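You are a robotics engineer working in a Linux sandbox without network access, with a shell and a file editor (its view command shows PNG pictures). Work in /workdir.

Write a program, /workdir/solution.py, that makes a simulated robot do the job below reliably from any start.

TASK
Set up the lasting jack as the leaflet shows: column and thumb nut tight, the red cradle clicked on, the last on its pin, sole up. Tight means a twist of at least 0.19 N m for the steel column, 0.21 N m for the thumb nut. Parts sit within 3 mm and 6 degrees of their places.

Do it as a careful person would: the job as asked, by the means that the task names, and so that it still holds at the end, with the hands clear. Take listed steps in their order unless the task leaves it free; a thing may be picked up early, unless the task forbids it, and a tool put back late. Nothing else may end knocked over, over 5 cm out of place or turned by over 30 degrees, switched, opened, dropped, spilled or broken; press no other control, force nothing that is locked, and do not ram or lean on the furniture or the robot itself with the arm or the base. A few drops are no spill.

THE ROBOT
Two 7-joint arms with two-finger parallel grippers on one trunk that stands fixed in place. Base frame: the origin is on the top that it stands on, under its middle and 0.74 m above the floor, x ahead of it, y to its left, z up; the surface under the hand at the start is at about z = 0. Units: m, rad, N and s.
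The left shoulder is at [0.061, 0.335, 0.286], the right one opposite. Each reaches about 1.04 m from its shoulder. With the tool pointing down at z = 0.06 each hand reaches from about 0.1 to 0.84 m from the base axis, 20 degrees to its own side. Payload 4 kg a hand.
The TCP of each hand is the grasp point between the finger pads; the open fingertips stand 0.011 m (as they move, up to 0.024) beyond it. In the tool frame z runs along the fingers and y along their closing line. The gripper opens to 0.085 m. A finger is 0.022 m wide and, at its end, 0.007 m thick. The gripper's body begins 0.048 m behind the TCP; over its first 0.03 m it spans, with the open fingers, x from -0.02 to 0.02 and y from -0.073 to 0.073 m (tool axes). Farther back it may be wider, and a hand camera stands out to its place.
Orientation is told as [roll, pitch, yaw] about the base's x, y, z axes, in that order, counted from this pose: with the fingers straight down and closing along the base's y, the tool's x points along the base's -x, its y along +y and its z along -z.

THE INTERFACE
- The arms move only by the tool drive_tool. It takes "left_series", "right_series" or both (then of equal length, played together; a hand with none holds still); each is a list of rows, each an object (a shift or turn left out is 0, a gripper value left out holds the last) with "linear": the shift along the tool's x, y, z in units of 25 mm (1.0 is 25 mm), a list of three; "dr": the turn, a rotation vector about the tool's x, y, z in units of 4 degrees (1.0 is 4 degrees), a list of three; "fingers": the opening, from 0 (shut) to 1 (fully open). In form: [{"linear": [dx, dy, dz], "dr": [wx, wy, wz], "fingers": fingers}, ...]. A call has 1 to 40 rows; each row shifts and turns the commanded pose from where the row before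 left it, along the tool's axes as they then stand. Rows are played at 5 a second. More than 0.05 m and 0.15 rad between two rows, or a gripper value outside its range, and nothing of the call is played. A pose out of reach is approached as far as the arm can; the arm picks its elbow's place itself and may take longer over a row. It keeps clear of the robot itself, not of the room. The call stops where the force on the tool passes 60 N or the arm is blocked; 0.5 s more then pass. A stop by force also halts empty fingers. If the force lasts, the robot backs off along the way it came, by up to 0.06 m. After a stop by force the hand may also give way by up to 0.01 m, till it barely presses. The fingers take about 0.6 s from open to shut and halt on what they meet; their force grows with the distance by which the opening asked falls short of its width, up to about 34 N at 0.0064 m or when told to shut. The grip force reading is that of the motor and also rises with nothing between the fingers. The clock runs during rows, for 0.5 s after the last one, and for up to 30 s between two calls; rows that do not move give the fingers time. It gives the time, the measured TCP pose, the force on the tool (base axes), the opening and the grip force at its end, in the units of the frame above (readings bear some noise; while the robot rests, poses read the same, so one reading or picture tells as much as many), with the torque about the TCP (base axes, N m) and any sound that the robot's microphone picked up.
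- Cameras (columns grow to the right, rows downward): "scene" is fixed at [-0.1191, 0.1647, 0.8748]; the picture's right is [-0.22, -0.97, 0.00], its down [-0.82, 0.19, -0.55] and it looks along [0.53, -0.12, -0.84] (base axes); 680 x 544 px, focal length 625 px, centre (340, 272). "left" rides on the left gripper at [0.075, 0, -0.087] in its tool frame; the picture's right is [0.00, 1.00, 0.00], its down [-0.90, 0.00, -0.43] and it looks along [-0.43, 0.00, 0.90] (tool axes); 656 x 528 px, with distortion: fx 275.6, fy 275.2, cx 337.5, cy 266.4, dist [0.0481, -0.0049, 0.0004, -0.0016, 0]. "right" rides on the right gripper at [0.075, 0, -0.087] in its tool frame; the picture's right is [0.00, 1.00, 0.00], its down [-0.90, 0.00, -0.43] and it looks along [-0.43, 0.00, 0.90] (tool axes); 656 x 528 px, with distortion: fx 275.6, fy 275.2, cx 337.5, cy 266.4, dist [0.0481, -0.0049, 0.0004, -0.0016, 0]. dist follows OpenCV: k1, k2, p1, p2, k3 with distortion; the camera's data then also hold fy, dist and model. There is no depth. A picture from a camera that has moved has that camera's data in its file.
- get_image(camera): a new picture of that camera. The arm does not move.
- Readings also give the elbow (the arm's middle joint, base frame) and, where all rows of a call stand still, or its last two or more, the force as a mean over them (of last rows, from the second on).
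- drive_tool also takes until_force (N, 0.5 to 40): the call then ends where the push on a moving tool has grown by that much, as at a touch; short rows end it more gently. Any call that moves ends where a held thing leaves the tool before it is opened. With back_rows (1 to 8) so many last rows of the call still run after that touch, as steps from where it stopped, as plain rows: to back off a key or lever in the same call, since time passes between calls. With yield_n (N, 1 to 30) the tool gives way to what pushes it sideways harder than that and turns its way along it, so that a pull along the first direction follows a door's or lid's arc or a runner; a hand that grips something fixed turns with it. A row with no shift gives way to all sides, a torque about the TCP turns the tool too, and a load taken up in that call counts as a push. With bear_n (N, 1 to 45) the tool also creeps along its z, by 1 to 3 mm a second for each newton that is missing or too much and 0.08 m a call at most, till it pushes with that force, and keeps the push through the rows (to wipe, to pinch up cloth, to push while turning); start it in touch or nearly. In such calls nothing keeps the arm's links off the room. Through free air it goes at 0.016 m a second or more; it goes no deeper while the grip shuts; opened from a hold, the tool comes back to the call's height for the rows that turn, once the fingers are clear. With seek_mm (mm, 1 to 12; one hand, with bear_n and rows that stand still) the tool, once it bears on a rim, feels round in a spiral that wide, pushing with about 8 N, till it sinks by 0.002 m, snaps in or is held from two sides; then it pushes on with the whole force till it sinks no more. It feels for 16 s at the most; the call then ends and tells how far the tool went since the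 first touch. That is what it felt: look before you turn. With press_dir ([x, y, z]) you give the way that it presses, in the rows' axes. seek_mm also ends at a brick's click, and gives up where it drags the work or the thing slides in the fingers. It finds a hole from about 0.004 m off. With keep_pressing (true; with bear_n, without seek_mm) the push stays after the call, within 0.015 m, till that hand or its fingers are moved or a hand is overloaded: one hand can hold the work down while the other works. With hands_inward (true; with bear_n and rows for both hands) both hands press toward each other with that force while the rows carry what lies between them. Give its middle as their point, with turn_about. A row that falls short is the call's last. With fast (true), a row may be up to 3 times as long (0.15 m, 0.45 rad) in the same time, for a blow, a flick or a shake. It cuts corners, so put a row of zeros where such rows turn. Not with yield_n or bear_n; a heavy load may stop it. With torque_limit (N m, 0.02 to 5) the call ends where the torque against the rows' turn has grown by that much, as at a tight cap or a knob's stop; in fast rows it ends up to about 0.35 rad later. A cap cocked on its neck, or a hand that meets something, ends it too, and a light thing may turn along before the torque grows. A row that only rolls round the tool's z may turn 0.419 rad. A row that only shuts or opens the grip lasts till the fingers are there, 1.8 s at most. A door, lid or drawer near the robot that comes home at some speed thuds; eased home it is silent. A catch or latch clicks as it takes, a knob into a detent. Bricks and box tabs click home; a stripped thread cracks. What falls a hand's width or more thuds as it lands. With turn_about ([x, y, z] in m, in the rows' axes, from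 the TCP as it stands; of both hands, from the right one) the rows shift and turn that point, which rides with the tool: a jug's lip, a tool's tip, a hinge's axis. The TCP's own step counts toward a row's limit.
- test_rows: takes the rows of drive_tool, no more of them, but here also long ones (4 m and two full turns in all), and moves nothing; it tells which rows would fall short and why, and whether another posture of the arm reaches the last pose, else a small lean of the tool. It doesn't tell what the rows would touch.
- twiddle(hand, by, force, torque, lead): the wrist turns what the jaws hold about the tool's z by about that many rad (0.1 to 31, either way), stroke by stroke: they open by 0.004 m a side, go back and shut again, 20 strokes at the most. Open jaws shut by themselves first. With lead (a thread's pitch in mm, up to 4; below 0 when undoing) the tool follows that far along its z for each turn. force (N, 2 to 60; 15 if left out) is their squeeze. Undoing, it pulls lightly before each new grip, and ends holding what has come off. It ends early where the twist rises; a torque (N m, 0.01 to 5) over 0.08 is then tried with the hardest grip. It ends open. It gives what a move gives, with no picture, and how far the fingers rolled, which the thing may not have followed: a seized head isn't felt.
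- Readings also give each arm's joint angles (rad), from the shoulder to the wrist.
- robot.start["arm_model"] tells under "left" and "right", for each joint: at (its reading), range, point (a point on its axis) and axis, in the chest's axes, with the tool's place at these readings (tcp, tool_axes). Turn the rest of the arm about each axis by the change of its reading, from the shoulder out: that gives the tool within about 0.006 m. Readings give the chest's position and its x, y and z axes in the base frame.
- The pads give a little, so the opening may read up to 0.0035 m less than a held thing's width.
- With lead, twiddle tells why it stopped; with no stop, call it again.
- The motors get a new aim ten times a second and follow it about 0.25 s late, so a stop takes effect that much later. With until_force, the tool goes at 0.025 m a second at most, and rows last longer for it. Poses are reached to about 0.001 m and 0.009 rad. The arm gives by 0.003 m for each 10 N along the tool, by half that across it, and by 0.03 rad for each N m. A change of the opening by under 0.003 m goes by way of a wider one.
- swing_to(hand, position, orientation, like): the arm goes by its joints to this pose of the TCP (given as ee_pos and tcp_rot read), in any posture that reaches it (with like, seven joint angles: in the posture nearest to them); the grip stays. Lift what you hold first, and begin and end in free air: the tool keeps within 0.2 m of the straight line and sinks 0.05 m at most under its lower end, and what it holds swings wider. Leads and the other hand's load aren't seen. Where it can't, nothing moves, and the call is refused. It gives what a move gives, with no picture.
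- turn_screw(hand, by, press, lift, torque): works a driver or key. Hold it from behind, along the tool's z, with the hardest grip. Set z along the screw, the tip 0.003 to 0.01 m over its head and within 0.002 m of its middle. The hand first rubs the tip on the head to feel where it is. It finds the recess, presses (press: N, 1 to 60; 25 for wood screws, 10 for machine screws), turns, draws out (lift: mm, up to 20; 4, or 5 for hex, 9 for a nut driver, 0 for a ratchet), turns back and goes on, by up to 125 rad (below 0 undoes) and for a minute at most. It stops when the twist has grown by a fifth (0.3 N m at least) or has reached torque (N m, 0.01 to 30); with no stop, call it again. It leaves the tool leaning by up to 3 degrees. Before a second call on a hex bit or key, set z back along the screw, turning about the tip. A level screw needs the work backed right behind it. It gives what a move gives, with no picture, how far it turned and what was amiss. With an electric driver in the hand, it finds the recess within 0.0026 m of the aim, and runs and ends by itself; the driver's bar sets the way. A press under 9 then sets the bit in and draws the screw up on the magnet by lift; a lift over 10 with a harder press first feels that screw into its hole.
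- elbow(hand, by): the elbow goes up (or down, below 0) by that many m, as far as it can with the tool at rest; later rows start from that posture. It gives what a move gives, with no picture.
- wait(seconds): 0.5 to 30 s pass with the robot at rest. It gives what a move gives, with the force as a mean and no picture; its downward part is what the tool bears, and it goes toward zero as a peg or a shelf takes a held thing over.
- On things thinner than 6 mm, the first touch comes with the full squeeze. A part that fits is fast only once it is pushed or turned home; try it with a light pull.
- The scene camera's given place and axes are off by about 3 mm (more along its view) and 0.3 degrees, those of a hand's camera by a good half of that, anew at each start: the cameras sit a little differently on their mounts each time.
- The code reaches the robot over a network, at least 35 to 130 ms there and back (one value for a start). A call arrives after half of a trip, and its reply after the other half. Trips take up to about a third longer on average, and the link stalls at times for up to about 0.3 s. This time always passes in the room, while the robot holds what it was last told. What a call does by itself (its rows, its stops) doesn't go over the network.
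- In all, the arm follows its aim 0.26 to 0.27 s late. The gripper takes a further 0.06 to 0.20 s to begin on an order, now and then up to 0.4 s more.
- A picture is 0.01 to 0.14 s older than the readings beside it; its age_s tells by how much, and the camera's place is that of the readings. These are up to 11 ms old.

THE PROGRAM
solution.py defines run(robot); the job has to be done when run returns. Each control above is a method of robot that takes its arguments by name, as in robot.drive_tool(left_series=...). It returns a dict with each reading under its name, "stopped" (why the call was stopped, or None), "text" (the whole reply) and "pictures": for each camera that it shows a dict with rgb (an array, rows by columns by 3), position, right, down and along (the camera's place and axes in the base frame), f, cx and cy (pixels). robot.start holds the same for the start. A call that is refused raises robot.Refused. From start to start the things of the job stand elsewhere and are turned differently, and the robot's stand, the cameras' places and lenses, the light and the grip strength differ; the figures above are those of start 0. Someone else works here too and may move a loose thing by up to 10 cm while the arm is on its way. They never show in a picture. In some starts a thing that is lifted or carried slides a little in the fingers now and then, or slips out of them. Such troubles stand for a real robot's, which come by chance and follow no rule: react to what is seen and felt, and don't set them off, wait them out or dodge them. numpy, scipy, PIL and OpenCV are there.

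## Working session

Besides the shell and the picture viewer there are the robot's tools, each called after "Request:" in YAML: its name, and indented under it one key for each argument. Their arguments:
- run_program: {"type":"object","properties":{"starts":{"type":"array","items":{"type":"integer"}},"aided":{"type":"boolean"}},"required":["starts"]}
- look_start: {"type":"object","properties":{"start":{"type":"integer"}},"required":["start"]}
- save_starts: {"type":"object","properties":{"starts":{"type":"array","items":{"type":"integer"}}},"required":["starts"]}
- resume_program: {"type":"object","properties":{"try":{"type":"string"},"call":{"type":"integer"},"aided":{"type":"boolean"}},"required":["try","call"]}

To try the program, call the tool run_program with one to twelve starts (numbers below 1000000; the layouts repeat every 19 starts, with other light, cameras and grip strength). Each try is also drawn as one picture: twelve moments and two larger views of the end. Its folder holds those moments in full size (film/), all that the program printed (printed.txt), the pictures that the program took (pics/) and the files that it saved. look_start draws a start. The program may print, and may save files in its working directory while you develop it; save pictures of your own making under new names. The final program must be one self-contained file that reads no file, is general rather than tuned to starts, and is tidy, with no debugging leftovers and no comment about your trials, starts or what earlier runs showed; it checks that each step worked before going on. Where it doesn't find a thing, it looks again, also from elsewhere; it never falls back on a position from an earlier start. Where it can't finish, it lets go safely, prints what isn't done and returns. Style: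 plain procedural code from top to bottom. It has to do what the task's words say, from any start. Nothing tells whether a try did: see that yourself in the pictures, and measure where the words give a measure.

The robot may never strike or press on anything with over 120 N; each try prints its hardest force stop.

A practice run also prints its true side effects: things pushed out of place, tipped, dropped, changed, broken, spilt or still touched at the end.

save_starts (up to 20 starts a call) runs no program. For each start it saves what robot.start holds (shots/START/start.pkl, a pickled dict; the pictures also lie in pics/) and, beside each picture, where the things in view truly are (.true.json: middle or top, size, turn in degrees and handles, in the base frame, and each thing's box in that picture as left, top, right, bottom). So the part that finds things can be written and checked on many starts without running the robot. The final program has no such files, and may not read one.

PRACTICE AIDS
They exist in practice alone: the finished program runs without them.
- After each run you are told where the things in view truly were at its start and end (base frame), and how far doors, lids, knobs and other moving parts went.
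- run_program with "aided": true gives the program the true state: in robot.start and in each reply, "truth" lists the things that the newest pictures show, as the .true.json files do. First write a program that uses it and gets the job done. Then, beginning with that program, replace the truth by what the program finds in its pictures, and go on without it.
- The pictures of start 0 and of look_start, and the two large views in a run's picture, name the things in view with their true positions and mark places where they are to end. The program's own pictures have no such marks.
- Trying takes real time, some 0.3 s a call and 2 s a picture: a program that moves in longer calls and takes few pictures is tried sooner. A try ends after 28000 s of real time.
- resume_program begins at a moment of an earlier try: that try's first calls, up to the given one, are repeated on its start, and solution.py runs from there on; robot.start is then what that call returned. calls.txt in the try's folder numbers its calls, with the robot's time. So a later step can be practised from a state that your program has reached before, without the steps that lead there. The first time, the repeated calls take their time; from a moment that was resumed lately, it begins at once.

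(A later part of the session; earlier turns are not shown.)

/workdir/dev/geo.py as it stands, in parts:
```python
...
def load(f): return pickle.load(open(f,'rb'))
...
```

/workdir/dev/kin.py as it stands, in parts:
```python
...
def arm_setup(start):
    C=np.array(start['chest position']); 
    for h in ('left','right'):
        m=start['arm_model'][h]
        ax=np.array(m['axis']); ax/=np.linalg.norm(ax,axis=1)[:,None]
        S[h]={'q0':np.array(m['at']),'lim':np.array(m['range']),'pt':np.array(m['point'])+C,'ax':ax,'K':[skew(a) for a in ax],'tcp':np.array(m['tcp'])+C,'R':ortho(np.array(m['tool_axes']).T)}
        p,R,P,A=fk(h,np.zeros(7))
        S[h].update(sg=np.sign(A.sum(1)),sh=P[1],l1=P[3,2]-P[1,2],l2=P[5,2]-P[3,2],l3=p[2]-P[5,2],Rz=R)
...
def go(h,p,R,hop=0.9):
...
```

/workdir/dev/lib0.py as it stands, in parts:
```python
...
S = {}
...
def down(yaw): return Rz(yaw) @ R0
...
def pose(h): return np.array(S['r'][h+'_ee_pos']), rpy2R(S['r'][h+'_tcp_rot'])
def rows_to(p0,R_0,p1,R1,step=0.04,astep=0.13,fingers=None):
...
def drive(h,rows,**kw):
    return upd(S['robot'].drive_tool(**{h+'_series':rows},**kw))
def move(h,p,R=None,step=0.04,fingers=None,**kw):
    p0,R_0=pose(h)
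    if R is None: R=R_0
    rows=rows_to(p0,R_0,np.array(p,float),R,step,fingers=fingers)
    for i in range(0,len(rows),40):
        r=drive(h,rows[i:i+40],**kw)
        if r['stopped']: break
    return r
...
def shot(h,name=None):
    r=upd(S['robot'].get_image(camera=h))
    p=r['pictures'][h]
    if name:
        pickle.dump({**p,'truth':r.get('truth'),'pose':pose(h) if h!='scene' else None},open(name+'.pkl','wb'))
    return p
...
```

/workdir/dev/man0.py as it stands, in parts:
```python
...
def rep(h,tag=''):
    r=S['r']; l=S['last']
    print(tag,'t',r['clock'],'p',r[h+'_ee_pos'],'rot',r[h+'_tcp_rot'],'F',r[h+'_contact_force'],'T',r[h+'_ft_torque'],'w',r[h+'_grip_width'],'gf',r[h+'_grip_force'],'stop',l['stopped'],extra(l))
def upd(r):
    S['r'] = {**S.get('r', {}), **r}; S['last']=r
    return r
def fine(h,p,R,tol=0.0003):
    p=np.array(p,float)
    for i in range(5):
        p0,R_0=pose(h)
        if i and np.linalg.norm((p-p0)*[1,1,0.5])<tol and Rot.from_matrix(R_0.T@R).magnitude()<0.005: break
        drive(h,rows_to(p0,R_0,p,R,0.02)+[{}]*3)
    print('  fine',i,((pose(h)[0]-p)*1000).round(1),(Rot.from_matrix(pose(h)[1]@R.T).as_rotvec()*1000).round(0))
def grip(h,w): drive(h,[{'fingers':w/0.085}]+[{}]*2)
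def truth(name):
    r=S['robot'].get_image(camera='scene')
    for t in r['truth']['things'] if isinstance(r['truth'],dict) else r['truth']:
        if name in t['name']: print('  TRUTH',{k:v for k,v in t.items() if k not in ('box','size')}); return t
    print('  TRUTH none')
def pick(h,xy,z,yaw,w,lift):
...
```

Request:
run_program:
  starts: [3]
  aided: true

```text
start 3: the program ran to its end; ended at 136 s after 32 calls; force stops 0; side effects: none; picture: runs/008_start3/film.png
truly, at the start (base frame, m): brass pin middle [0.376, 0.313, 0.026], turned 63.0 degrees; toe slide middle [0.22, -0.21, 0.057], turned -23.0 degrees; black spacer middle [0.426, -0.335, 0.005], turned -105.0 degrees; green last middle [0.252, 0.272, 0.033], turned 157.0 degrees; steel column middle [0.378, 0.059, 0.038], turned -141.0 degrees; thumb nut middle [0.373, -0.062, 0.009], turned 156.0 degrees; toe cradle middle [0.373, -0.144, 0.011], turned 171.0 degrees; pin holder middle [0.38, 0.23, 0.008], turned -85.0 degrees; leaflet middle [0.586, 0.033, 0.133], turned -89.0 degrees
truly, at the end (base frame, m): brass pin middle [0.376, 0.313, 0.026], turned 63.0 degrees; toe slide middle [0.22, -0.21, 0.057], turned -23.0 degrees; black spacer middle [0.426, -0.335, 0.005], turned -105.0 degrees; green last middle [0.252, 0.272, 0.033], turned 157.0 degrees; steel column middle [0.29, 0.075, 0.055], turned -150.0 degrees; thumb nut middle [0.373, -0.062, 0.009], turned 156.0 degrees; toe cradle middle [0.373, -0.144, 0.011], turned 171.0 degrees; pin holder middle [0.38, 0.23, 0.008], turned -85.0 degrees; leaflet middle [0.586, 0.033, 0.133], turned -89.0 degrees
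0.0, -0.01, 0.0] w 0.0325 gf 24.7 stop None {}
  fine 4 [ 0.9 -0.5 -0.5] [-1.  3. -5.]
touch t 44.7 p [0.2899, 0.0752, 0.0935] rot [0.003, 0.002, 1.866] F [-0.5, 0.1, -3.3] T [0.03, 0.01, 0.01] w 0.0325 gf 24.4 stop stopped in row 8 (left hand): the force on the tool changed by as much as was asked; the commanded pose now lies on the row's line, as far along as the tool got {'stopped in row 8 (left hand)': "the force on the tool changed by as much as was asked; the commanded pose now lies on the row's line, as far along as the tool got"}
bear t 47.3 p [0.2899, 0.0752, 0.0935] rot [0.003, 0.002, 1.867] F [-0.7, 0.8, 2.6] T [0.03, 0.02, -0.01] w 0.0325 gf 24.8 stop None {}
  TRUTH {'name': 'steel column', 'centre': [0.29, 0.075, 0.061], 'yaw': -143.0, 'tilt': 0, 'foot_top_z': [0.023, 0.098]}
tw t 70.4 p [0.2898, 0.0754, 0.0919] rot [0.004, -0.005, -1.29] F [-0.5, 0.2, -0.2] T [0.0, -0.02, -0.03] w 0.05 gf 0.1 stop None {'fingers rolled': 6.301, 'strokes': 3}
clock: 70.4
left_ee_pos: [0.2898, 0.0754, 0.0919]
left_tcp_rot: [0.004, -0.005, -1.29]
left_contact_force: [-0.5, 0.2, -0.2]
left_mean force: [0.1, 0.08, 0.29]
left_ft_torque: [0.0, -0.02, -0.03]
left_grip_width: 0.05
left_grip_force: 0.1
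left_joint angles: [0.108, 0.71, -1.066, 2.131, 0.885, 0.834, 2.698]
left_elbow: [0.3306, 0.3092, 0.6067]
right_ee_pos: [0.3, -0.3, 0.4201]
right_tcp_rot: [-0.001, 0.002, 3.142]
right_contact_force: [0.5, -0.1, 0.6]
right_mean force: [-0.1, 0.16, -0.12]
right_ft_torque: [-0.02, -0.04, 0.0]
right_grip_width: 0.085
right_grip_force: 0.0
right_joint angles: [0.295, -0.176, 0.136, 1.653, 0.023, 1.662, -0.159]
right_elbow: [-0.01, -0.3568, 0.7009]
chest position: [-0.0, 0.0001, 0.286]
chest axes: [[1.0, 0.0, 0.0], [0.0, 1.0, 0.0], [0.0, 0.0, 1.0]]
fingers rolled: 6.301
strokes: 3
  TRUTH {'name': 'steel column', 'centre': [0.29, 0.075, 0.059], 'yaw': -145.0, 'tilt': 0, 'foot_top_z': [0.021, 0.096]}
tw t 103.3 p [0.2899, 0.0754, 0.0903] rot [-0.002, -0.007, -1.315] F [0.5, -0.2, -0.3] T [0.02, -0.04, -0.03] w 0.05 gf 0.1 stop None {'fingers rolled': 6.301, 'strokes': 3}
  TRUTH {'name': 'steel column', 'centre': [0.29, 0.075, 0.057], 'yaw': -147.0, 'tilt': 0, 'foot_top_z': [0.02, 0.095]}
tw t 136.2 p [0.2903, 0.075, 0.0884] rot [-0.009, -0.005, -1.335] F [0.3, 0.7, -0.7] T [0.0, 0.01, -0.04] w 0.0486 gf 0.1 stop None {'fingers rolled': 6.301, 'strokes': 3}
  TRUTH {'name': 'steel column', 'centre': [0.29, 0.075, 0.055], 'yaw': -150.0, 'tilt': 0, 'foot_top_z': [0.018, 0.093]}
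```

```bash
cd /workdir/dev && cat > e7.py <<'EOF'
def run(robot):
    S['robot']=robot; upd(robot.start); arm_setup(pickle.load(open('/workdir/shots/3/start.pkl','rb'))) if 'arm_model' not in robot.start else arm_setup(robot.start)
    print('arm_model' in robot.start)
    h='left'; yaw=np.pi/2+0.3
    A=np.array([0.29,0.075]); B=np.array([0.29,-0.088])
    upd(robot.wait(seconds=0.5))
    r=upd(robot.twiddle(hand=h,by=12,force=15,torque=0.3,lead=1.75)); rep(h,'tw'); truth('column')
    # own stroke
    p,R=pose(h); move(h,[*A,p[2]+0.04]); go(h,[*A,0.14],down(np.pi/2+1)); fine(h,[*A,0.087],down(np.pi/2+1)); grip(h,0); rep(h)
    for i in range(8):
        drive(h,[{'dr':[0,0,0.3]},{},{},{}]); rep(h,'step')
    truth('column')
    grip(h,0.05); move(h,[*A,0.2])
    # pin
    yaw=np.pi/2
    pick(h,(0.376,0.313),0.054,yaw,0.03,0.17)
    shot(h,'pinheld')
    move(h,[*A,0.17],down(yaw),step=0.02); fine(h,[*A,0.091+0.054+0.003],down(yaw))
    drive(h,[{'linear':[0,0,0.08]}]*15,until_force=4); rep(h,'touch')
    drive(h,[{}]*10,bear_n=6); rep(h,'bear')
    grip(h,0.03); move(h,[*A,0.2]); truth('pin')
    # slide
    go(h,[0.3,0.3,0.42],down(np.pi))
    h='right'; a=np.radians(-23); post=np.array([0.22,-0.21])-0.035*np.array([np.cos(a),np.sin(a)])
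    pick(h,post,0.095,a+np.pi,0.04,0.16); shot(h,'slideheld')
    P=np.array([0.29,-0.088+0.0665])
    move(h,[*P,0.16],down(np.pi/2),step=0.02); fine(h,[*P,0.045+0.095+0.003],down(np.pi/2)); shot(h,'slideabove')
    drive(h,[{'linear':[0,0,0.08]}]*20,until_force=4); rep(h,'touch')
    drive(h,[{}]*10,bear_n=6); rep(h,'bear'); truth('slide')
EOF
cat lib0.py kin.py man0.py e7.py > ../solution.py
```

```text
(no output)
```

Request:
resume_program:
  try: "008_start3"
  call: 32
  aided: true

```text
start 3: the program ran to its end; ended at 290 s after 72 calls; force stops 0; side effects: jack slide is still touched; picture: runs/009_start3/film.png
truly, at the start (base frame, m): brass pin middle [0.376, 0.313, 0.026], turned 63.0 degrees; toe slide middle [0.22, -0.21, 0.057], turned -23.0 degrees; black spacer middle [0.426, -0.335, 0.005], turned -105.0 degrees; green last middle [0.252, 0.272, 0.033], turned 157.0 degrees; steel column middle [0.378, 0.059, 0.038], turned -141.0 degrees; thumb nut middle [0.373, -0.062, 0.009], turned 156.0 degrees; toe cradle middle [0.373, -0.144, 0.011], turned 171.0 degrees; pin holder middle [0.38, 0.23, 0.008], turned -85.0 degrees; leaflet middle [0.586, 0.033, 0.133], turned -89.0 degrees
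truly, at the end (base frame, m): brass pin middle [0.29, 0.075, 0.097], turned 63.0 degrees; toe slide middle [0.29, -0.056, 0.073], turned -90.0 degrees; green last middle [0.252, 0.272, 0.033], turned 157.0 degrees; steel column middle [0.29, 0.075, 0.054], turned -141.0 degrees; thumb nut middle [0.373, -0.062, 0.009], turned 156.0 degrees; toe cradle middle [0.373, -0.144, 0.011], turned 171.0 degrees; pin holder middle [0.38, 0.23, 0.008], turned -85.0 degrees; leaflet middle [0.586, 0.033, 0.133], turned -89.0 degrees
': 0, 'foot_top_z': [0.016, 0.091]}
go left 214.0 [ 0.27  0.16  0.26  2.07 -0.05  0.92  1.58] 0.079 [-0.3  0.6 -0.3]
  fine 4 [-0.6  0.1 -0.3] [1. 2. 0.]
  fine 2 [ 0.2 -0.1 -0.2] [1. 2. 0.]
grip t 227.9 p [0.3762, 0.3129, 0.0538] rot [0.002, -0.001, 1.571] F [0.3, -0.2, 0.7] T [-0.03, 0.03, 0.03] w 0.0091 gf 24.8 stop None {}
lift t 229.7 p [0.3748, 0.3146, 0.169] rot [0.002, -0.001, 1.571] F [-0.3, -0.2, -0.4] T [0.01, 0.03, 0.02] w 0.0091 gf 24.5 stop None {}
  fine 4 [ 0.5 -0.4  0.5] [-2. -0.  2.]
touch t 243.4 p [0.2899, 0.0749, 0.1248] rot [-0.003, 0.002, 1.567] F [0.4, 0.7, -0.2] T [0.01, 0.02, -0.01] w 0.0091 gf 24.2 stop stopped in row 14 (left hand): the force on the tool changed by as much as was asked; the commanded pose now lies on the row's line, as far along as the tool got {'stopped in row 14 (left hand)': "the force on the tool changed by as much as was asked; the commanded pose now lies on the row's line, as far along as the tool got"}
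bear t 246.0 p [0.2899, 0.0749, 0.1247] rot [-0.003, 0.0, 1.567] F [-1.3, 1.6, 8.1] T [0.04, 0.07, 0.02] w 0.0091 gf 24.8 stop None {}
  TRUTH {'name': 'brass pin', 'centre': [0.29, 0.075, 0.097], 'yaw': 63.0, 'tilt': 0, 'foot_top_z': [0.071, 0.123]}
go left 252.2 [-0.04 -0.17 -0.13  1.65 -0.02  1.66 -0.08] 0.035 [0.  0.1 0.2]
go right 256.3 [ 1.08 -0.16  0.24  2.39  0.05  0.91 -1.28] 0.018 [ 0.2  0.  -0.1]
  fine 4 [ 0.2 -0.3 -0.4] [ 4.  2. -2.]
  fine 4 [ 2.5  2.4 17.7] [-3.  7.  4.]
grip t 273.9 p [0.1902, -0.194, 0.1127] rot [0.007, -0.003, 2.742] F [0.1, -0.9, -0.6] T [0.0, -0.01, 0.01] w 0.0178 gf 24.4 stop None {}
lift t 275.1 p [0.1872, -0.1964, 0.158] rot [0.005, -0.005, 2.742] F [-1.7, -0.3, -1.3] T [0.0, 0.03, -0.01] w 0.0178 gf 25.1 stop None {}
  fine 4 [ 0.  -0.4  0.8] [ 5. -2. -7.]
touch t 287.4 p [0.2905, -0.0215, 0.1289] rot [-0.002, -0.009, 1.564] F [0.1, -0.2, -1.3] T [0.04, -0.01, 0.03] w 0.0178 gf 24.7 stop stopped in row 10 (right hand): the force on the tool changed by as much as was asked; the commanded pose now lies on the row's line, as far along as the tool got {'stopped in row 10 (right hand)': "the force on the tool changed by as much as was asked; the commanded pose now lies on the row's line, as far along as the tool got"}
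bear t 289.9 p [0.2906, -0.0214, 0.1286] rot [-0.002, -0.009, 1.564] F [-0.6, -1.8, 5.8] T [0.06, 0.07, -0.02] w 0.0178 gf 24.6 stop None {}
  TRUTH {'name': 'toe slide', 'centre': [0.29, -0.056, 0.073], 'yaw': -90.0, 'tilt': 1, 'foot_top_z': [0.016, 0.13]}
```

```bash
cd /workdir; cat $(ls -d runs/* | tail -1)/printed.txt | cut -c1-330
```

```text
True
tw t 177.6 p [0.2904, 0.075, 0.0866] rot [-0.001, 0.003, -0.091] F [-0.3, 0.6, -1.0] T [0.02, 0.01, 0.0] w 0.0496 gf 0.1 stop the twist at the wrist rose to the torque asked for {'fingers rolled': 5.952, 'strokes': 4}
  TRUTH {'name': 'steel column', 'centre': [0.29, 0.075, 0.054], 'yaw': -141.0, 'tilt': 0, 'foot_top_z': [0.016, 0.091]}
go left 185.8 [ 0.94  0.32  0.14  2.09 -0.07  0.73 -0.19] 0.042 [0.  0.  0.1]
  fine 4 [-0.6 -0.6  0.8] [ 6.  1. -5.]
 t 194.6 p [0.2898, 0.0749, 0.0878] rot [-0.005, -0.004, 2.564] F [0.5, 2.2, -0.1] T [0.04, -0.02, 0.04] w 0.0319 gf 25.0 stop None {}
step t 196.0 p [0.2899, 0.0747, 0.0878] rot [-0.007, -0.002, 2.548] F [2.9, 1.4, -0.6] T [0.0, -0.01, 0.03] w 0.0319 gf 25.6 stop None {}
step t 197.6 p [0.2902, 0.0746, 0.0878] rot [-0.005, -0.006, 2.525] F [1.9, 2.1, -0.9] T [0.14, -0.11, 0.09] w 0.0319 gf 25.0 stop None {}
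step t 198.9 p [0.2902, 0.0745, 0.0878] rot [-0.005, -0.003, 2.515] F [2.5, 2.2, 0.5] T [0.01, -0.03, 0.18] w 0.0316 gf 24.7 stop None {}
step t 200.3 p [0.2902, 0.0745, 0.0878] rot [-0.005, -0.001, 2.497] F [2.5, 1.1, 0.5] T [-0.05, 0.01, 0.35] w 0.0318 gf 25.4 stop None {}
step t 201.7 p [0.2903, 0.0744, 0.0878] rot [-0.007, 0.0, 2.473] F [2.6, 2.3, 0.1] T [-0.01, -0.04, 0.36] w 0.0318 gf 25.2 stop None {}
step t 203.0 p [0.2904, 0.0747, 0.0876] rot [-0.002, -0.002, 2.454] F [1.0, -2.1, -0.3] T [0.0, -0.12, 0.29] w 0.0318 gf 25.1 stop None {}
step t 204.4 p [0.2901, 0.0748, 0.0875] rot [-0.004, 0.002, 2.436] F [2.5, 0.3, -0.2] T [0.01, -0.08, 0.4] w 0.0322 gf 24.8 stop None {}
step t 205.8 p [0.29, 0.0749, 0.0874] rot [-0.005, 0.002, 2.41] F [-0.6, 0.3, -1.3] T [0.02, -0.06, 0.3] w 0.0322 gf 24.8 stop None {}
  TRUTH {'name': 'steel column', 'centre': [0.29, 0.075, 0.054], 'yaw': -141.0, 'tilt': 0, 'foot_top_z': [0.016, 0.091]}
go left 214.0 [ 0.27  0.16  0.26  2.07 -0.05  0.92  1.58] 0.079 [-0.3  0.6 -0.3]
  fine 4 [-0.6  0.1 -0.3] [1. 2. 0.]
  fine 2 [ 0.2 -0.1 -0.2] [1. 2. 0.]
grip t 227.9 p [0.3762, 0.3129, 0.0538] rot [0.002, -0.001, 1.571] F [0.3, -0.2, 0.7] T [-0.03, 0.03, 0.03] w 0.0091 gf 24.8 stop None {}
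lift t 229.7 p [0.3748, 0.3146, 0.169] rot [0.002, -0.001, 1.571] F [-0.3, -0.2, -0.4] T [0.01, 0.03, 0.02] w 0.0091 gf 24.5 stop None {}
  fine 4 [ 0.5 -0.4  0.5] [-2. -0.  2.]
touch t 243.4 p [0.2899, 0.0749, 0.1248] rot [-0.003, 0.002, 1.567] F [0.4, 0.7, -0.2] T [0.01, 0.02, -0.01] w 0.0091 gf 24.2 stop stopped in row 14 (left hand): the force on the tool changed by as much as was asked; the commanded pose now lies on the row's line, as far along as the tool got {'stopped in row 14 (left hand)': "th
bear t 246.0 p [0.2899, 0.0749, 0.1247] rot [-0.003, 0.0, 1.567] F [-1.3, 1.6, 8.1] T [0.04, 0.07, 0.02] w 0.0091 gf 24.8 stop None {}
  TRUTH {'name': 'brass pin', 'centre': [0.29, 0.075, 0.097], 'yaw': 63.0, 'tilt': 0, 'foot_top_z': [0.071, 0.123]}
go left 252.2 [-0.04 -0.17 -0.13  1.65 -0.02  1.66 -0.08] 0.035 [0.  0.1 0.2]
go right 256.3 [ 1.08 -0.16  0.24  2.39  0.05  0.91 -1.28] 0.018 [ 0.2  0.  -0.1]
  fine 4 [ 0.2 -0.3 -0.4] [ 4.  2. -2.]
  fine 4 [ 2.5  2.4 17.7] [-3.  7.  4.]
grip t 273.9 p [0.1902, -0.194, 0.1127] rot [0.007, -0.003, 2.742] F [0.1, -0.9, -0.6] T [0.0, -0.01, 0.01] w 0.0178 gf 24.4 stop None {}
lift t 275.1 p [0.1872, -0.1964, 0.158] rot [0.005, -0.005, 2.742] F [-1.7, -0.3, -1.3] T [0.0, 0.03, -0.01] w 0.0178 gf 25.1 stop None {}
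  fine 4 [ 0.  -0.4  0.8] [ 5. -2. -7.]
touch t 287.4 p [0.2905, -0.0215, 0.1289] rot [-0.002, -0.009, 1.564] F [0.1, -0.2, -1.3] T [0.04, -0.01, 0.03] w 0.0178 gf 24.7 stop stopped in row 10 (right hand): the force on the tool changed by as much as was asked; the commanded pose now lies on the row's line, as far along as the tool got {'stopped in row 10 (right hand)'
bear t 289.9 p [0.2906, -0.0214, 0.1286] rot [-0.002, -0.009, 1.564] F [-0.6, -1.8, 5.8] T [0.06, 0.07, -0.02] w 0.0178 gf 24.6 stop None {}
  TRUTH {'name': 'toe slide', 'centre': [0.29, -0.056, 0.073], 'yaw': -90.0, 'tilt': 1, 'foot_top_z': [0.016, 0.13]}
```

```bash
cd /workdir/dev && tail -2 ../runs/009_start3/calls.txt; cat > e8.py <<'EOF'
def run(robot):
    S['robot']=robot; upd(robot.start); arm_setup(robot.start)
    h='right'; B=np.array([0.29,-0.088]); P=np.array([0.29,-0.0215])
    grip(h,0.04); move(h,[*P,0.2]); truth('slide')
    yaw=np.pi/2
    pick(h,(0.426,-0.335),0.0255,yaw,0.045,0.09); shot(h,'spheld')
    move(h,[*B,0.09],down(yaw),step=0.02); fine(h,[*B,0.045+0.0255+0.002],down(yaw)); shot(h,'spabove')
    drive(h,[{'linear':[0,0,0.08]}]*15,until_force=4); rep(h,'touch')
    grip(h,0.04); move(h,[*B,0.2]); truth('spacer')
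    pick(h,(0.373,-0.062),0.027,yaw,0.05,0.09); shot(h,'nutheld')
    move(h,[*B,0.09],down(yaw),step=0.02); fine(h,[*B,0.045+0.027+0.002],down(yaw+0.8))
    drive(h,[{'linear':[0,0,0.08]}]*15,until_force=4); rep(h,'touch'); truth('nut')
    z=pose(h)[0][2]
    for i in range(22):
        p,R=pose(h)
        rows=[{'fingers':0},{}]+[{'dr':[0,0,0.32/np.radians(4)],'linear':[0,0,0.32/6.283*1.25/25]}]*5+[{}]
        drive(h,rows,torque_limit=0.15); rep(h,'turn%d'%i)
        if S['last']['stopped']: break
        z-=0.00032
        p,R=pose(h); drive(h,[{'fingers':0.042/0.085},{}]+rows_to(p,R,np.array([*B,z]),down(yaw+0.8),astep=0.14)+[{}])
        if i%4==0: truth('nut')
    truth('nut')
    for i in range(8):
        drive(h,[{'dr':[0,0,0.6]},{},{},{}]); rep(h,'step')
    truth('nut')
    grip(h,0.045); move(h,[*B,0.2],down(yaw))
    a=np.radians(171)
    pick(h,(0.373,-0.144),0.026,a-np.pi/2,0.04,0.17); shot(h,'crheld')
    yaw=np.pi
    move(h,[*P,0.17],down(yaw),step=0.02); fine(h,[*P,0.129+0.026+0.003],down(yaw)); shot(h,'crabove')
    drive(h,[{'linear':[0,0,0.06]}]*12,until_force=4); rep(h,'touch'); truth('cradle')
    for f in (8,14,20,28):
        drive(h,[{}]*8,bear_n=f); rep(h,'bear%d'%f); 
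    truth('cradle')
EOF
sed -i "s/'stop',l\['stopped'\],extra(l))/'stop',(l['stopped'] or '')[:75],{k:v for k,v in extra(l).items() if not k.startswith('stopped')})/" man0.py
cat lib0.py kin.py man0.py e8.py > ../solution.py
```

```text
103 289.9 s drive_tool
104 290.0 s get_image
```

Request:
resume_program:
  try: "009_start3"
  call: 72
  aided: true

```text
start 3: the program ran to its end; ended at 533 s after 144 calls; force stops 0; side effects: jack cradle is still touched; picture: runs/010_start3/film.png
truly, at the start (base frame, m): brass pin middle [0.376, 0.313, 0.026], turned 63.0 degrees; toe slide middle [0.22, -0.21, 0.057], turned -23.0 degrees; black spacer middle [0.426, -0.335, 0.005], turned -105.0 degrees; green last middle [0.252, 0.272, 0.033], turned 157.0 degrees; steel column middle [0.378, 0.059, 0.038], turned -141.0 degrees; thumb nut middle [0.373, -0.062, 0.009], turned 156.0 degrees; toe cradle middle [0.373, -0.144, 0.011], turned 171.0 degrees; pin holder middle [0.38, 0.23, 0.008], turned -85.0 degrees; leaflet middle [0.586, 0.033, 0.133], turned -89.0 degrees
truly, at the end (base frame, m): brass pin middle [0.375, 0.314, 0.026], turned 59.0 degrees; toe slide middle [0.22, -0.21, 0.057], turned -23.0 degrees; black spacer middle [0.29, -0.087, 0.021], turned -105.0 degrees; green last middle [0.252, 0.272, 0.033], turned 157.0 degrees; steel column middle [0.29, 0.075, 0.054], turned -141.0 degrees; thumb nut middle [0.29, -0.088, 0.045], turned 156.0 degrees; toe cradle middle [0.301, -0.022, 0.116], turned -91.0 degrees; pin holder middle [0.38, 0.23, 0.008], turned -85.0 degrees; leaflet middle [0.586, 0.033, 0.133], turned -89.0 degrees
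.0672] rot [-0.011, 0.005, 2.288] F [-3.4, -3.9, -0.2] T [-0.07, 0.07, 0.03] w 0.0435 gf 1.9 stop  {}
step t 479.1 p [0.2947, -0.0856, 0.0673] rot [-0.014, 0.005, 2.251] F [-2.2, -2.2, -0.1] T [-0.03, 0.05, 0.04] w 0.0435 gf 1.8 stop  {}
step t 480.5 p [0.2955, -0.0859, 0.0673] rot [-0.01, 0.007, 2.206] F [-2.7, -2.6, -0.3] T [-0.09, 0.03, 0.04] w 0.0435 gf 1.4 stop  {}
step t 481.8 p [0.2945, -0.0851, 0.0673] rot [-0.009, 0.002, 2.164] F [-1.5, -1.6, -0.3] T [-0.07, 0.03, 0.0] w 0.0429 gf 0.7 stop  {}
step t 483.2 p [0.2946, -0.085, 0.0672] rot [-0.011, 0.002, 2.119] F [-2.5, -1.3, 0.5] T [-0.04, 0.07, -0.01] w 0.0429 gf 1.5 stop  {}
step t 484.6 p [0.2951, -0.0857, 0.0671] rot [-0.009, 0.004, 2.082] F [-4.1, -2.0, 1.0] T [-0.04, 0.06, -0.01] w 0.0433 gf 1.7 stop  {}
step t 485.9 p [0.2952, -0.0858, 0.0669] rot [-0.01, -0.002, 2.035] F [-1.6, -2.7, -0.3] T [-0.01, 0.05, 0.03] w 0.0433 gf 1.2 stop  {}
  TRUTH {'name': 'thumb nut', 'centre': [0.29, -0.088, 0.045], 'yaw': 156.0, 'tilt': 0, 'foot_top_z': [0.036, 0.054]}
go right 497.2 [ 0.41  0.27 -0.16  1.93  0.05  0.95 -2.31] 0.017 [0.4 0.5 0. ]
  fine 4 [-0.3  0.1  0.8] [-4.  6. -7.]
  fine 3 [0.  0.2 0.1] [-0. -3.  1.]
grip t 512.7 p [0.3727, -0.1439, 0.0262] rot [0.002, 0.003, 1.415] F [-0.5, 0.6, 0.8] T [-0.01, -0.01, -0.02] w 0.0222 gf 25.3 stop  {}
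lift t 514.9 p [0.3722, -0.1434, 0.1691] rot [0.002, 0.003, 1.415] F [0.0, 0.2, -0.1] T [-0.02, 0.05, 0.01] w 0.0222 gf 25.1 stop  {}
  fine 4 [ 6.1 -4.6 11.1] [ 30.  19. -14.]
touch t 523.8 p [0.297, -0.025, 0.1663] rot [-0.035, -0.018, 3.133] F [-0.3, -0.9, -1.3] T [0.04, 0.03, -0.04] w 0.0222 gf 24.8 stop stopped in row 5 (right hand): the force on the tool changed by as much as  {}
  TRUTH {'name': 'toe cradle', 'centre': [0.297, -0.025, 0.152], 'yaw': -91.0, 'tilt': 3, 'foot_top_z': [0.14, 0.164]}
bear8 t 526.0 p [0.2975, -0.025, 0.1515] rot [-0.047, -0.021, 3.129] F [-1.0, -2.0, 6.2] T [0.34, 0.18, -0.01] w 0.0222 gf 24.9 stop  {}
bear14 t 528.2 p [0.298, -0.0236, 0.1468] rot [-0.059, -0.021, 3.131] F [1.8, -3.2, 12.2] T [0.67, 0.3, 0.0] w 0.0222 gf 25.2 stop  {}
bear20 t 530.4 p [0.2986, -0.0236, 0.1396] rot [-0.066, -0.024, 3.131] F [2.2, -5.0, 18.7] T [0.92, 0.51, 0.02] w 0.0222 gf 24.6 stop  {}
bear28 t 532.6 p [0.3008, -0.0231, 0.1308] rot [-0.075, -0.03, 3.131] F [3.7, -7.2, 24.6] T [1.13, 0.78, 0.03] w 0.0222 gf 24.6 stop  {}
  TRUTH {'name': 'toe cradle', 'centre': [0.301, -0.022, 0.116], 'yaw': -91.0, 'tilt': 5, 'foot_top_z': [0.103, 0.129]}
```

```bash
cd /workdir; cat $(ls -d runs/* | tail -1)/printed.txt | cut -c1-250
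```

```text
  TRUTH {'name': 'toe slide', 'centre': [0.22, -0.21, 0.057], 'yaw': -23.0, 'tilt': 0, 'foot_top_z': [0.0, 0.113]}
go right 246.0 [-0.14  0.27 -0.16  1.92  0.05  0.95 -1.61] 0.01 [-0.2 -0.5 -0.3]
  fine 4 [ 0.6 -0.4  0.7] [-2. -0.  1.]
  fine 4 [-0.8 -0.5  0.7] [-0.  4.  0.]
grip t 264.3 p [0.4252, -0.3355, 0.0262] rot [0.004, 0.0, 1.571] F [0.8, -0.3, 0.6] T [0.0, -0.02, 0.0] w 0.0254 gf 24.6 stop  {}
lift t 265.7 p [0.4274, -0.3338, 0.0901] rot [0.0, 0.002, 1.573] F [0.2, -0.6, 0.1] T [0.04, -0.02, 0.01] w 0.0254 gf 24.1 stop  {}
  fine 4 [ 0.6 -0.7 -0.6] [-3.  4.  7.]
touch t 277.5 p [0.29, -0.0883, 0.0701] rot [0.004, 0.003, 1.578] F [-0.3, -0.6, 0.1] T [-0.02, 0.0, 0.0] w 0.0254 gf 24.7 stop stopped in row 3 (right hand): the force on the tool changed by as much as  {}
  TRUTH {'name': 'black spacer', 'centre': [0.29, -0.087, 0.021], 'yaw': -105.0, 'tilt': 0, 'foot_top_z': [0.016, 0.025]}
go right 281.9 [ 0.61  0.36 -0.12  1.78  0.05  1.   -2.33] 0.049 [ 0.3 -0.1 -0.7]
  fine 4 [-1.  -0.1  0.2] [ 0. -3.  0.]
  fine 4 [-0.9 -0.3  2.2] [-0. 12.  1.]
grip t 300.8 p [0.3641, -0.0619, 0.0329] rot [0.023, 0.004, 1.581] F [-21.8, -7.4, 46.8] T [-0.22, 1.46, 0.06] w 0.0315 gf 24.0 stop  {}
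lift t 302.0 p [0.3821, -0.0618, 0.0729] rot [-0.051, -0.007, 1.56] F [-0.4, -0.4, 0.0] T [0.0, 0.03, -0.01] w 0.0307 gf 24.1 stop  {}
  fine 4 [-0.3  0.3  0.4] [-3. -3.  2.]
touch t 312.9 p [0.2899, -0.0877, 0.074] rot [0.0, 0.004, 2.372] F [0.2, -0.8, -0.4] T [-0.01, 0.04, -0.09] w 0.0311 gf 25.1 stop stopped in row 3 (right hand): the force on the tool changed by as much as  {}
  TRUTH {'name': 'thumb nut', 'centre': [0.29, -0.088, 0.051], 'yaw': -150.0, 'tilt': 0, 'foot_top_z': [0.042, 0.06]}
turn0 t 315.2 p [0.2903, -0.0877, 0.0738] rot [0.0, 0.004, 0.773] F [-2.6, 1.1, -4.6] T [0.08, 0.07, -0.01] w 0.0306 gf 25.4 stop  {}
  TRUTH {'name': 'thumb nut', 'centre': [0.29, -0.088, 0.051], 'yaw': 118.0, 'tilt': 0, 'foot_top_z': [0.042, 0.06]}
turn1 t 322.1 p [0.2889, -0.0891, 0.0738] rot [-0.002, -0.002, 0.775] F [-3.6, -3.0, 4.4] T [-0.01, 0.14, 0.03] w 0.0308 gf 24.8 stop  {}
turn2 t 329.4 p [0.29, -0.0881, 0.0733] rot [0.005, 0.003, 0.773] F [-5.8, -2.4, 2.0] T [-0.05, 0.12, 0.01] w 0.0306 gf 24.8 stop  {}
turn3 t 336.7 p [0.2891, -0.0887, 0.0719] rot [-0.002, 0.009, 0.775] F [-4.9, -2.5, 2.5] T [-0.03, 0.13, 0.01] w 0.031 gf 24.6 stop  {}
turn4 t 344.0 p [0.2892, -0.0888, 0.0728] rot [-0.004, 0.003, 0.77] F [-8.9, -6.1, 3.4] T [-0.12, 0.12, -0.02] w 0.0309 gf 25.2 stop  {}
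  TRUTH {'name': 'thumb nut', 'centre': [0.29, -0.088, 0.05], 'yaw': 119.0, 'tilt': 0, 'foot_top_z': [0.041, 0.059]}
turn5 t 351.4 p [0.2888, -0.0892, 0.0726] rot [0.004, -0.005, 0.773] F [-9.7, -6.7, 4.4] T [-0.19, 0.16, 0.08] w 0.0308 gf 25.3 stop  {}
turn6 t 359.3 p [0.2905, -0.0874, 0.0718] rot [-0.005, 0.002, 0.773] F [-9.5, -6.8, -0.7] T [-0.1, 0.25, 0.01] w 0.0307 gf 24.9 stop  {}
turn7 t 366.6 p [0.2901, -0.0883, 0.0716] rot [0.004, 0.003, 0.766] F [-11.1, -5.9, 4.2] T [-0.1, 0.22, 0.03] w 0.0309 gf 24.6 stop  {}
turn8 t 373.9 p [0.2898, -0.0881, 0.0713] rot [-0.001, -0.007, 0.766] F [-8.1, -6.5, 3.7] T [-0.1, 0.25, 0.06] w 0.0306 gf 24.6 stop  {}
  TRUTH {'name': 'thumb nut', 'centre': [0.29, -0.088, 0.049], 'yaw': 135.0, 'tilt': 0, 'foot_top_z': [0.04, 0.058]}
turn9 t 381.9 p [0.2907, -0.0874, 0.0705] rot [0.0, -0.003, 0.773] F [-7.0, -3.1, -0.1] T [-0.06, 0.21, 0.02] w 0.031 gf 25.2 stop  {}
turn10 t 389.3 p [0.2892, -0.089, 0.0707] rot [0.0, 0.003, 0.778] F [-11.3, -6.3, 3.9] T [-0.21, 0.18, -0.01] w 0.0306 gf 24.8 stop  {}
turn11 t 396.6 p [0.2893, -0.0885, 0.0693] rot [-0.002, 0.003, 0.768] F [-11.0, -5.6, 5.2] T [-0.03, 0.22, 0.0] w 0.0306 gf 24.8 stop  {}
turn12 t 403.9 p [0.291, -0.0871, 0.07] rot [0.003, 0.002, 0.773] F [-10.5, -9.0, 2.6] T [-0.2, 0.13, 0.04] w 0.0306 gf 24.8 stop  {}
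  TRUTH {'name': 'thumb nut', 'centre': [0.29, -0.088, 0.048], 'yaw': 170.0, 'tilt': 0, 'foot_top_z': [0.039, 0.057]}
turn13 t 411.4 p [0.2908, -0.0873, 0.0693] rot [0.0, -0.007, 0.768] F [-9.3, -3.4, 3.5] T [-0.03, 0.1, -0.02] w 0.0304 gf 25.3 stop  {}
turn14 t 418.5 p [0.2891, -0.089, 0.0694] rot [0.0, 0.005, 0.772] F [-10.2, -6.1, 3.3] T [-0.13, 0.21, 0.03] w 0.0306 gf 24.6 stop  {}
turn15 t 425.7 p [0.2899, -0.0881, 0.0689] rot [0.002, -0.002, 0.77] F [-11.5, -8.3, 3.2] T [-0.21, 0.24, 0.05] w 0.0309 gf 24.8 stop  {}
turn16 t 433.1 p [0.2898, -0.0881, 0.068] rot [-0.003, 0.005, 0.771] F [-9.6, -6.5, -0.9] T [-0.1, 0.15, 0.02] w 0.031 gf 24.3 stop  {}
  TRUTH {'name': 'thumb nut', 'centre': [0.29, -0.088, 0.046], 'yaw': -173.0, 'tilt': 0, 'foot_top_z': [0.037, 0.055]}
turn17 t 440.7 p [0.2903, -0.088, 0.068] rot [0.0, -0.004, 0.768] F [-12.0, -6.6, 4.2] T [-0.11, 0.24, 0.06] w 0.031 gf 24.4 stop  {}
turn18 t 447.9 p [0.2892, -0.0888, 0.0663] rot [0.0, 0.005, 0.77] F [-13.0, -10.5, 1.5] T [-0.21, 0.18, 0.02] w 0.0306 gf 24.6 stop  {}
turn19 t 455.4 p [0.2904, -0.0875, 0.0673] rot [0.0, 0.002, 0.78] F [-12.8, -7.1, 0.2] T [-0.22, 0.18, 0.0] w 0.0309 gf 25.1 stop  {}
turn20 t 462.9 p [0.2912, -0.0871, 0.0669] rot [0.0, -0.009, 0.772] F [-10.8, -8.2, 3.1] T [-0.08, 0.26, 0.02] w 0.0309 gf 25.5 stop  {}
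  TRUTH {'name': 'thumb nut', 'centre': [0.29, -0.088, 0.045], 'yaw': -120.0, 'tilt': 0, 'foot_top_z': [0.036, 0.054]}
turn21 t 470.5 p [0.2891, -0.089, 0.0671] rot [0.002, 0.0, 0.764] F [-11.8, -7.0, 4.6] T [-0.22, 0.17, 0.08] w 0.0306 gf 24.2 stop  {}
  TRUTH {'name': 'thumb nut', 'centre': [0.29, -0.088, 0.045], 'yaw': 158.0, 'tilt': 0, 'foot_top_z': [0.036, 0.054]}
step t 476.4 p [0.2949, -0.0849, 0.0667] rot [-0.007, 0.007, 2.337] F [-1.8, -2.7, -0.2] T [-0.07, 0.04, 0.02] w 0.0435 gf 1.7 stop  {}
step t 477.7 p [0.2951, -0.0853, 0.0672] rot [-0.011, 0.005, 2.288] F [-3.4, -3.9, -0.2] T [-0.07, 0.07, 0.03] w 0.0435 gf 1.9 stop  {}
step t 479.1 p [0.2947, -0.0856, 0.0673] rot [-0.014, 0.005, 2.251] F [-2.2, -2.2, -0.1] T [-0.03, 0.05, 0.04] w 0.0435 gf 1.8 stop  {}
step t 480.5 p [0.2955, -0.0859, 0.0673] rot [-0.01, 0.007, 2.206] F [-2.7, -2.6, -0.3] T [-0.09, 0.03, 0.04] w 0.0435 gf 1.4 stop  {}
step t 481.8 p [0.2945, -0.0851, 0.0673] rot [-0.009, 0.002, 2.164] F [-1.5, -1.6, -0.3] T [-0.07, 0.03, 0.0] w 0.0429 gf 0.7 stop  {}
step t 483.2 p [0.2946, -0.085, 0.0672] rot [-0.011, 0.002, 2.119] F [-2.5, -1.3, 0.5] T [-0.04, 0.07, -0.01] w 0.0429 gf 1.5 stop  {}
step t 484.6 p [0.2951, -0.0857, 0.0671] rot [-0.009, 0.004, 2.082] F [-4.1, -2.0, 1.0] T [-0.04, 0.06, -0.01] w 0.0433 gf 1.7 stop  {}
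step t 485.9 p [0.2952, -0.0858, 0.0669] rot [-0.01, -0.002, 2.035] F [-1.6, -2.7, -0.3] T [-0.01, 0.05, 0.03] w 0.0433 gf 1.2 stop  {}
  TRUTH {'name': 'thumb nut', 'centre': [0.29, -0.088, 0.045], 'yaw': 156.0, 'tilt': 0, 'foot_top_z': [0.036, 0.054]}
go right 497.2 [ 0.41  0.27 -0.16  1.93  0.05  0.95 -2.31] 0.017 [0.4 0.5 0. ]
  fine 4 [-0.3  0.1  0.8] [-4.  6. -7.]
  fine 3 [0.  0.2 0.1] [-0. -3.  1.]
grip t 512.7 p [0.3727, -0.1439, 0.0262] rot [0.002, 0.003, 1.415] F [-0.5, 0.6, 0.8] T [-0.01, -0.01, -0.02] w 0.0222 gf 25.3 stop  {}
lift t 514.9 p [0.3722, -0.1434, 0.1691] rot [0.002, 0.003, 1.415] F [0.0, 0.2, -0.1] T [-0.02, 0.05, 0.01] w 0.0222 gf 25.1 stop  {}
  fine 4 [ 6.1 -4.6 11.1] [ 30.  19. -14.]
touch t 523.8 p [0.297, -0.025, 0.1663] rot [-0.035, -0.018, 3.133] F [-0.3, -0.9, -1.3] T [0.04, 0.03, -0.04] w 0.0222 gf 24.8 stop stopped in row 5 (right hand): the force on the tool changed by as much as  {}
  TRUTH {'name': 'toe cradle', 'centre': [0.297, -0.025, 0.152], 'yaw': -91.0, 'tilt': 3, 'foot_top_z': [0.14, 0.164]}
bear8 t 526.0 p [0.2975, -0.025, 0.1515] rot [-0.047, -0.021, 3.129] F [-1.0, -2.0, 6.2] T [0.34, 0.18, -0.01] w 0.0222 gf 24.9 stop  {}
bear14 t 528.2 p [0.298, -0.0236, 0.1468] rot [-0.059, -0.021, 3.131] F [1.8, -3.2, 12.2] T [0.67, 0.3, 0.0] w 0.0222 gf 25.2 stop  {}
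bear20 t 530.4 p [0.2986, -0.0236, 0.1396] rot [-0.066, -0.024, 3.131] F [2.2, -5.0, 18.7] T [0.92, 0.51, 0.02] w 0.0222 gf 24.6 stop  {}
bear28 t 532.6 p [0.3008, -0.0231, 0.1308] rot [-0.075, -0.03, 3.131] F [3.7, -7.2, 24.6] T [1.13, 0.78, 0.03] w 0.0222 gf 24.6 stop  {}
  TRUTH {'name': 'toe cradle', 'centre': [0.301, -0.022, 0.116], 'yaw': -91.0, 'tilt': 5, 'foot_top_z': [0.103, 0.129]}
```

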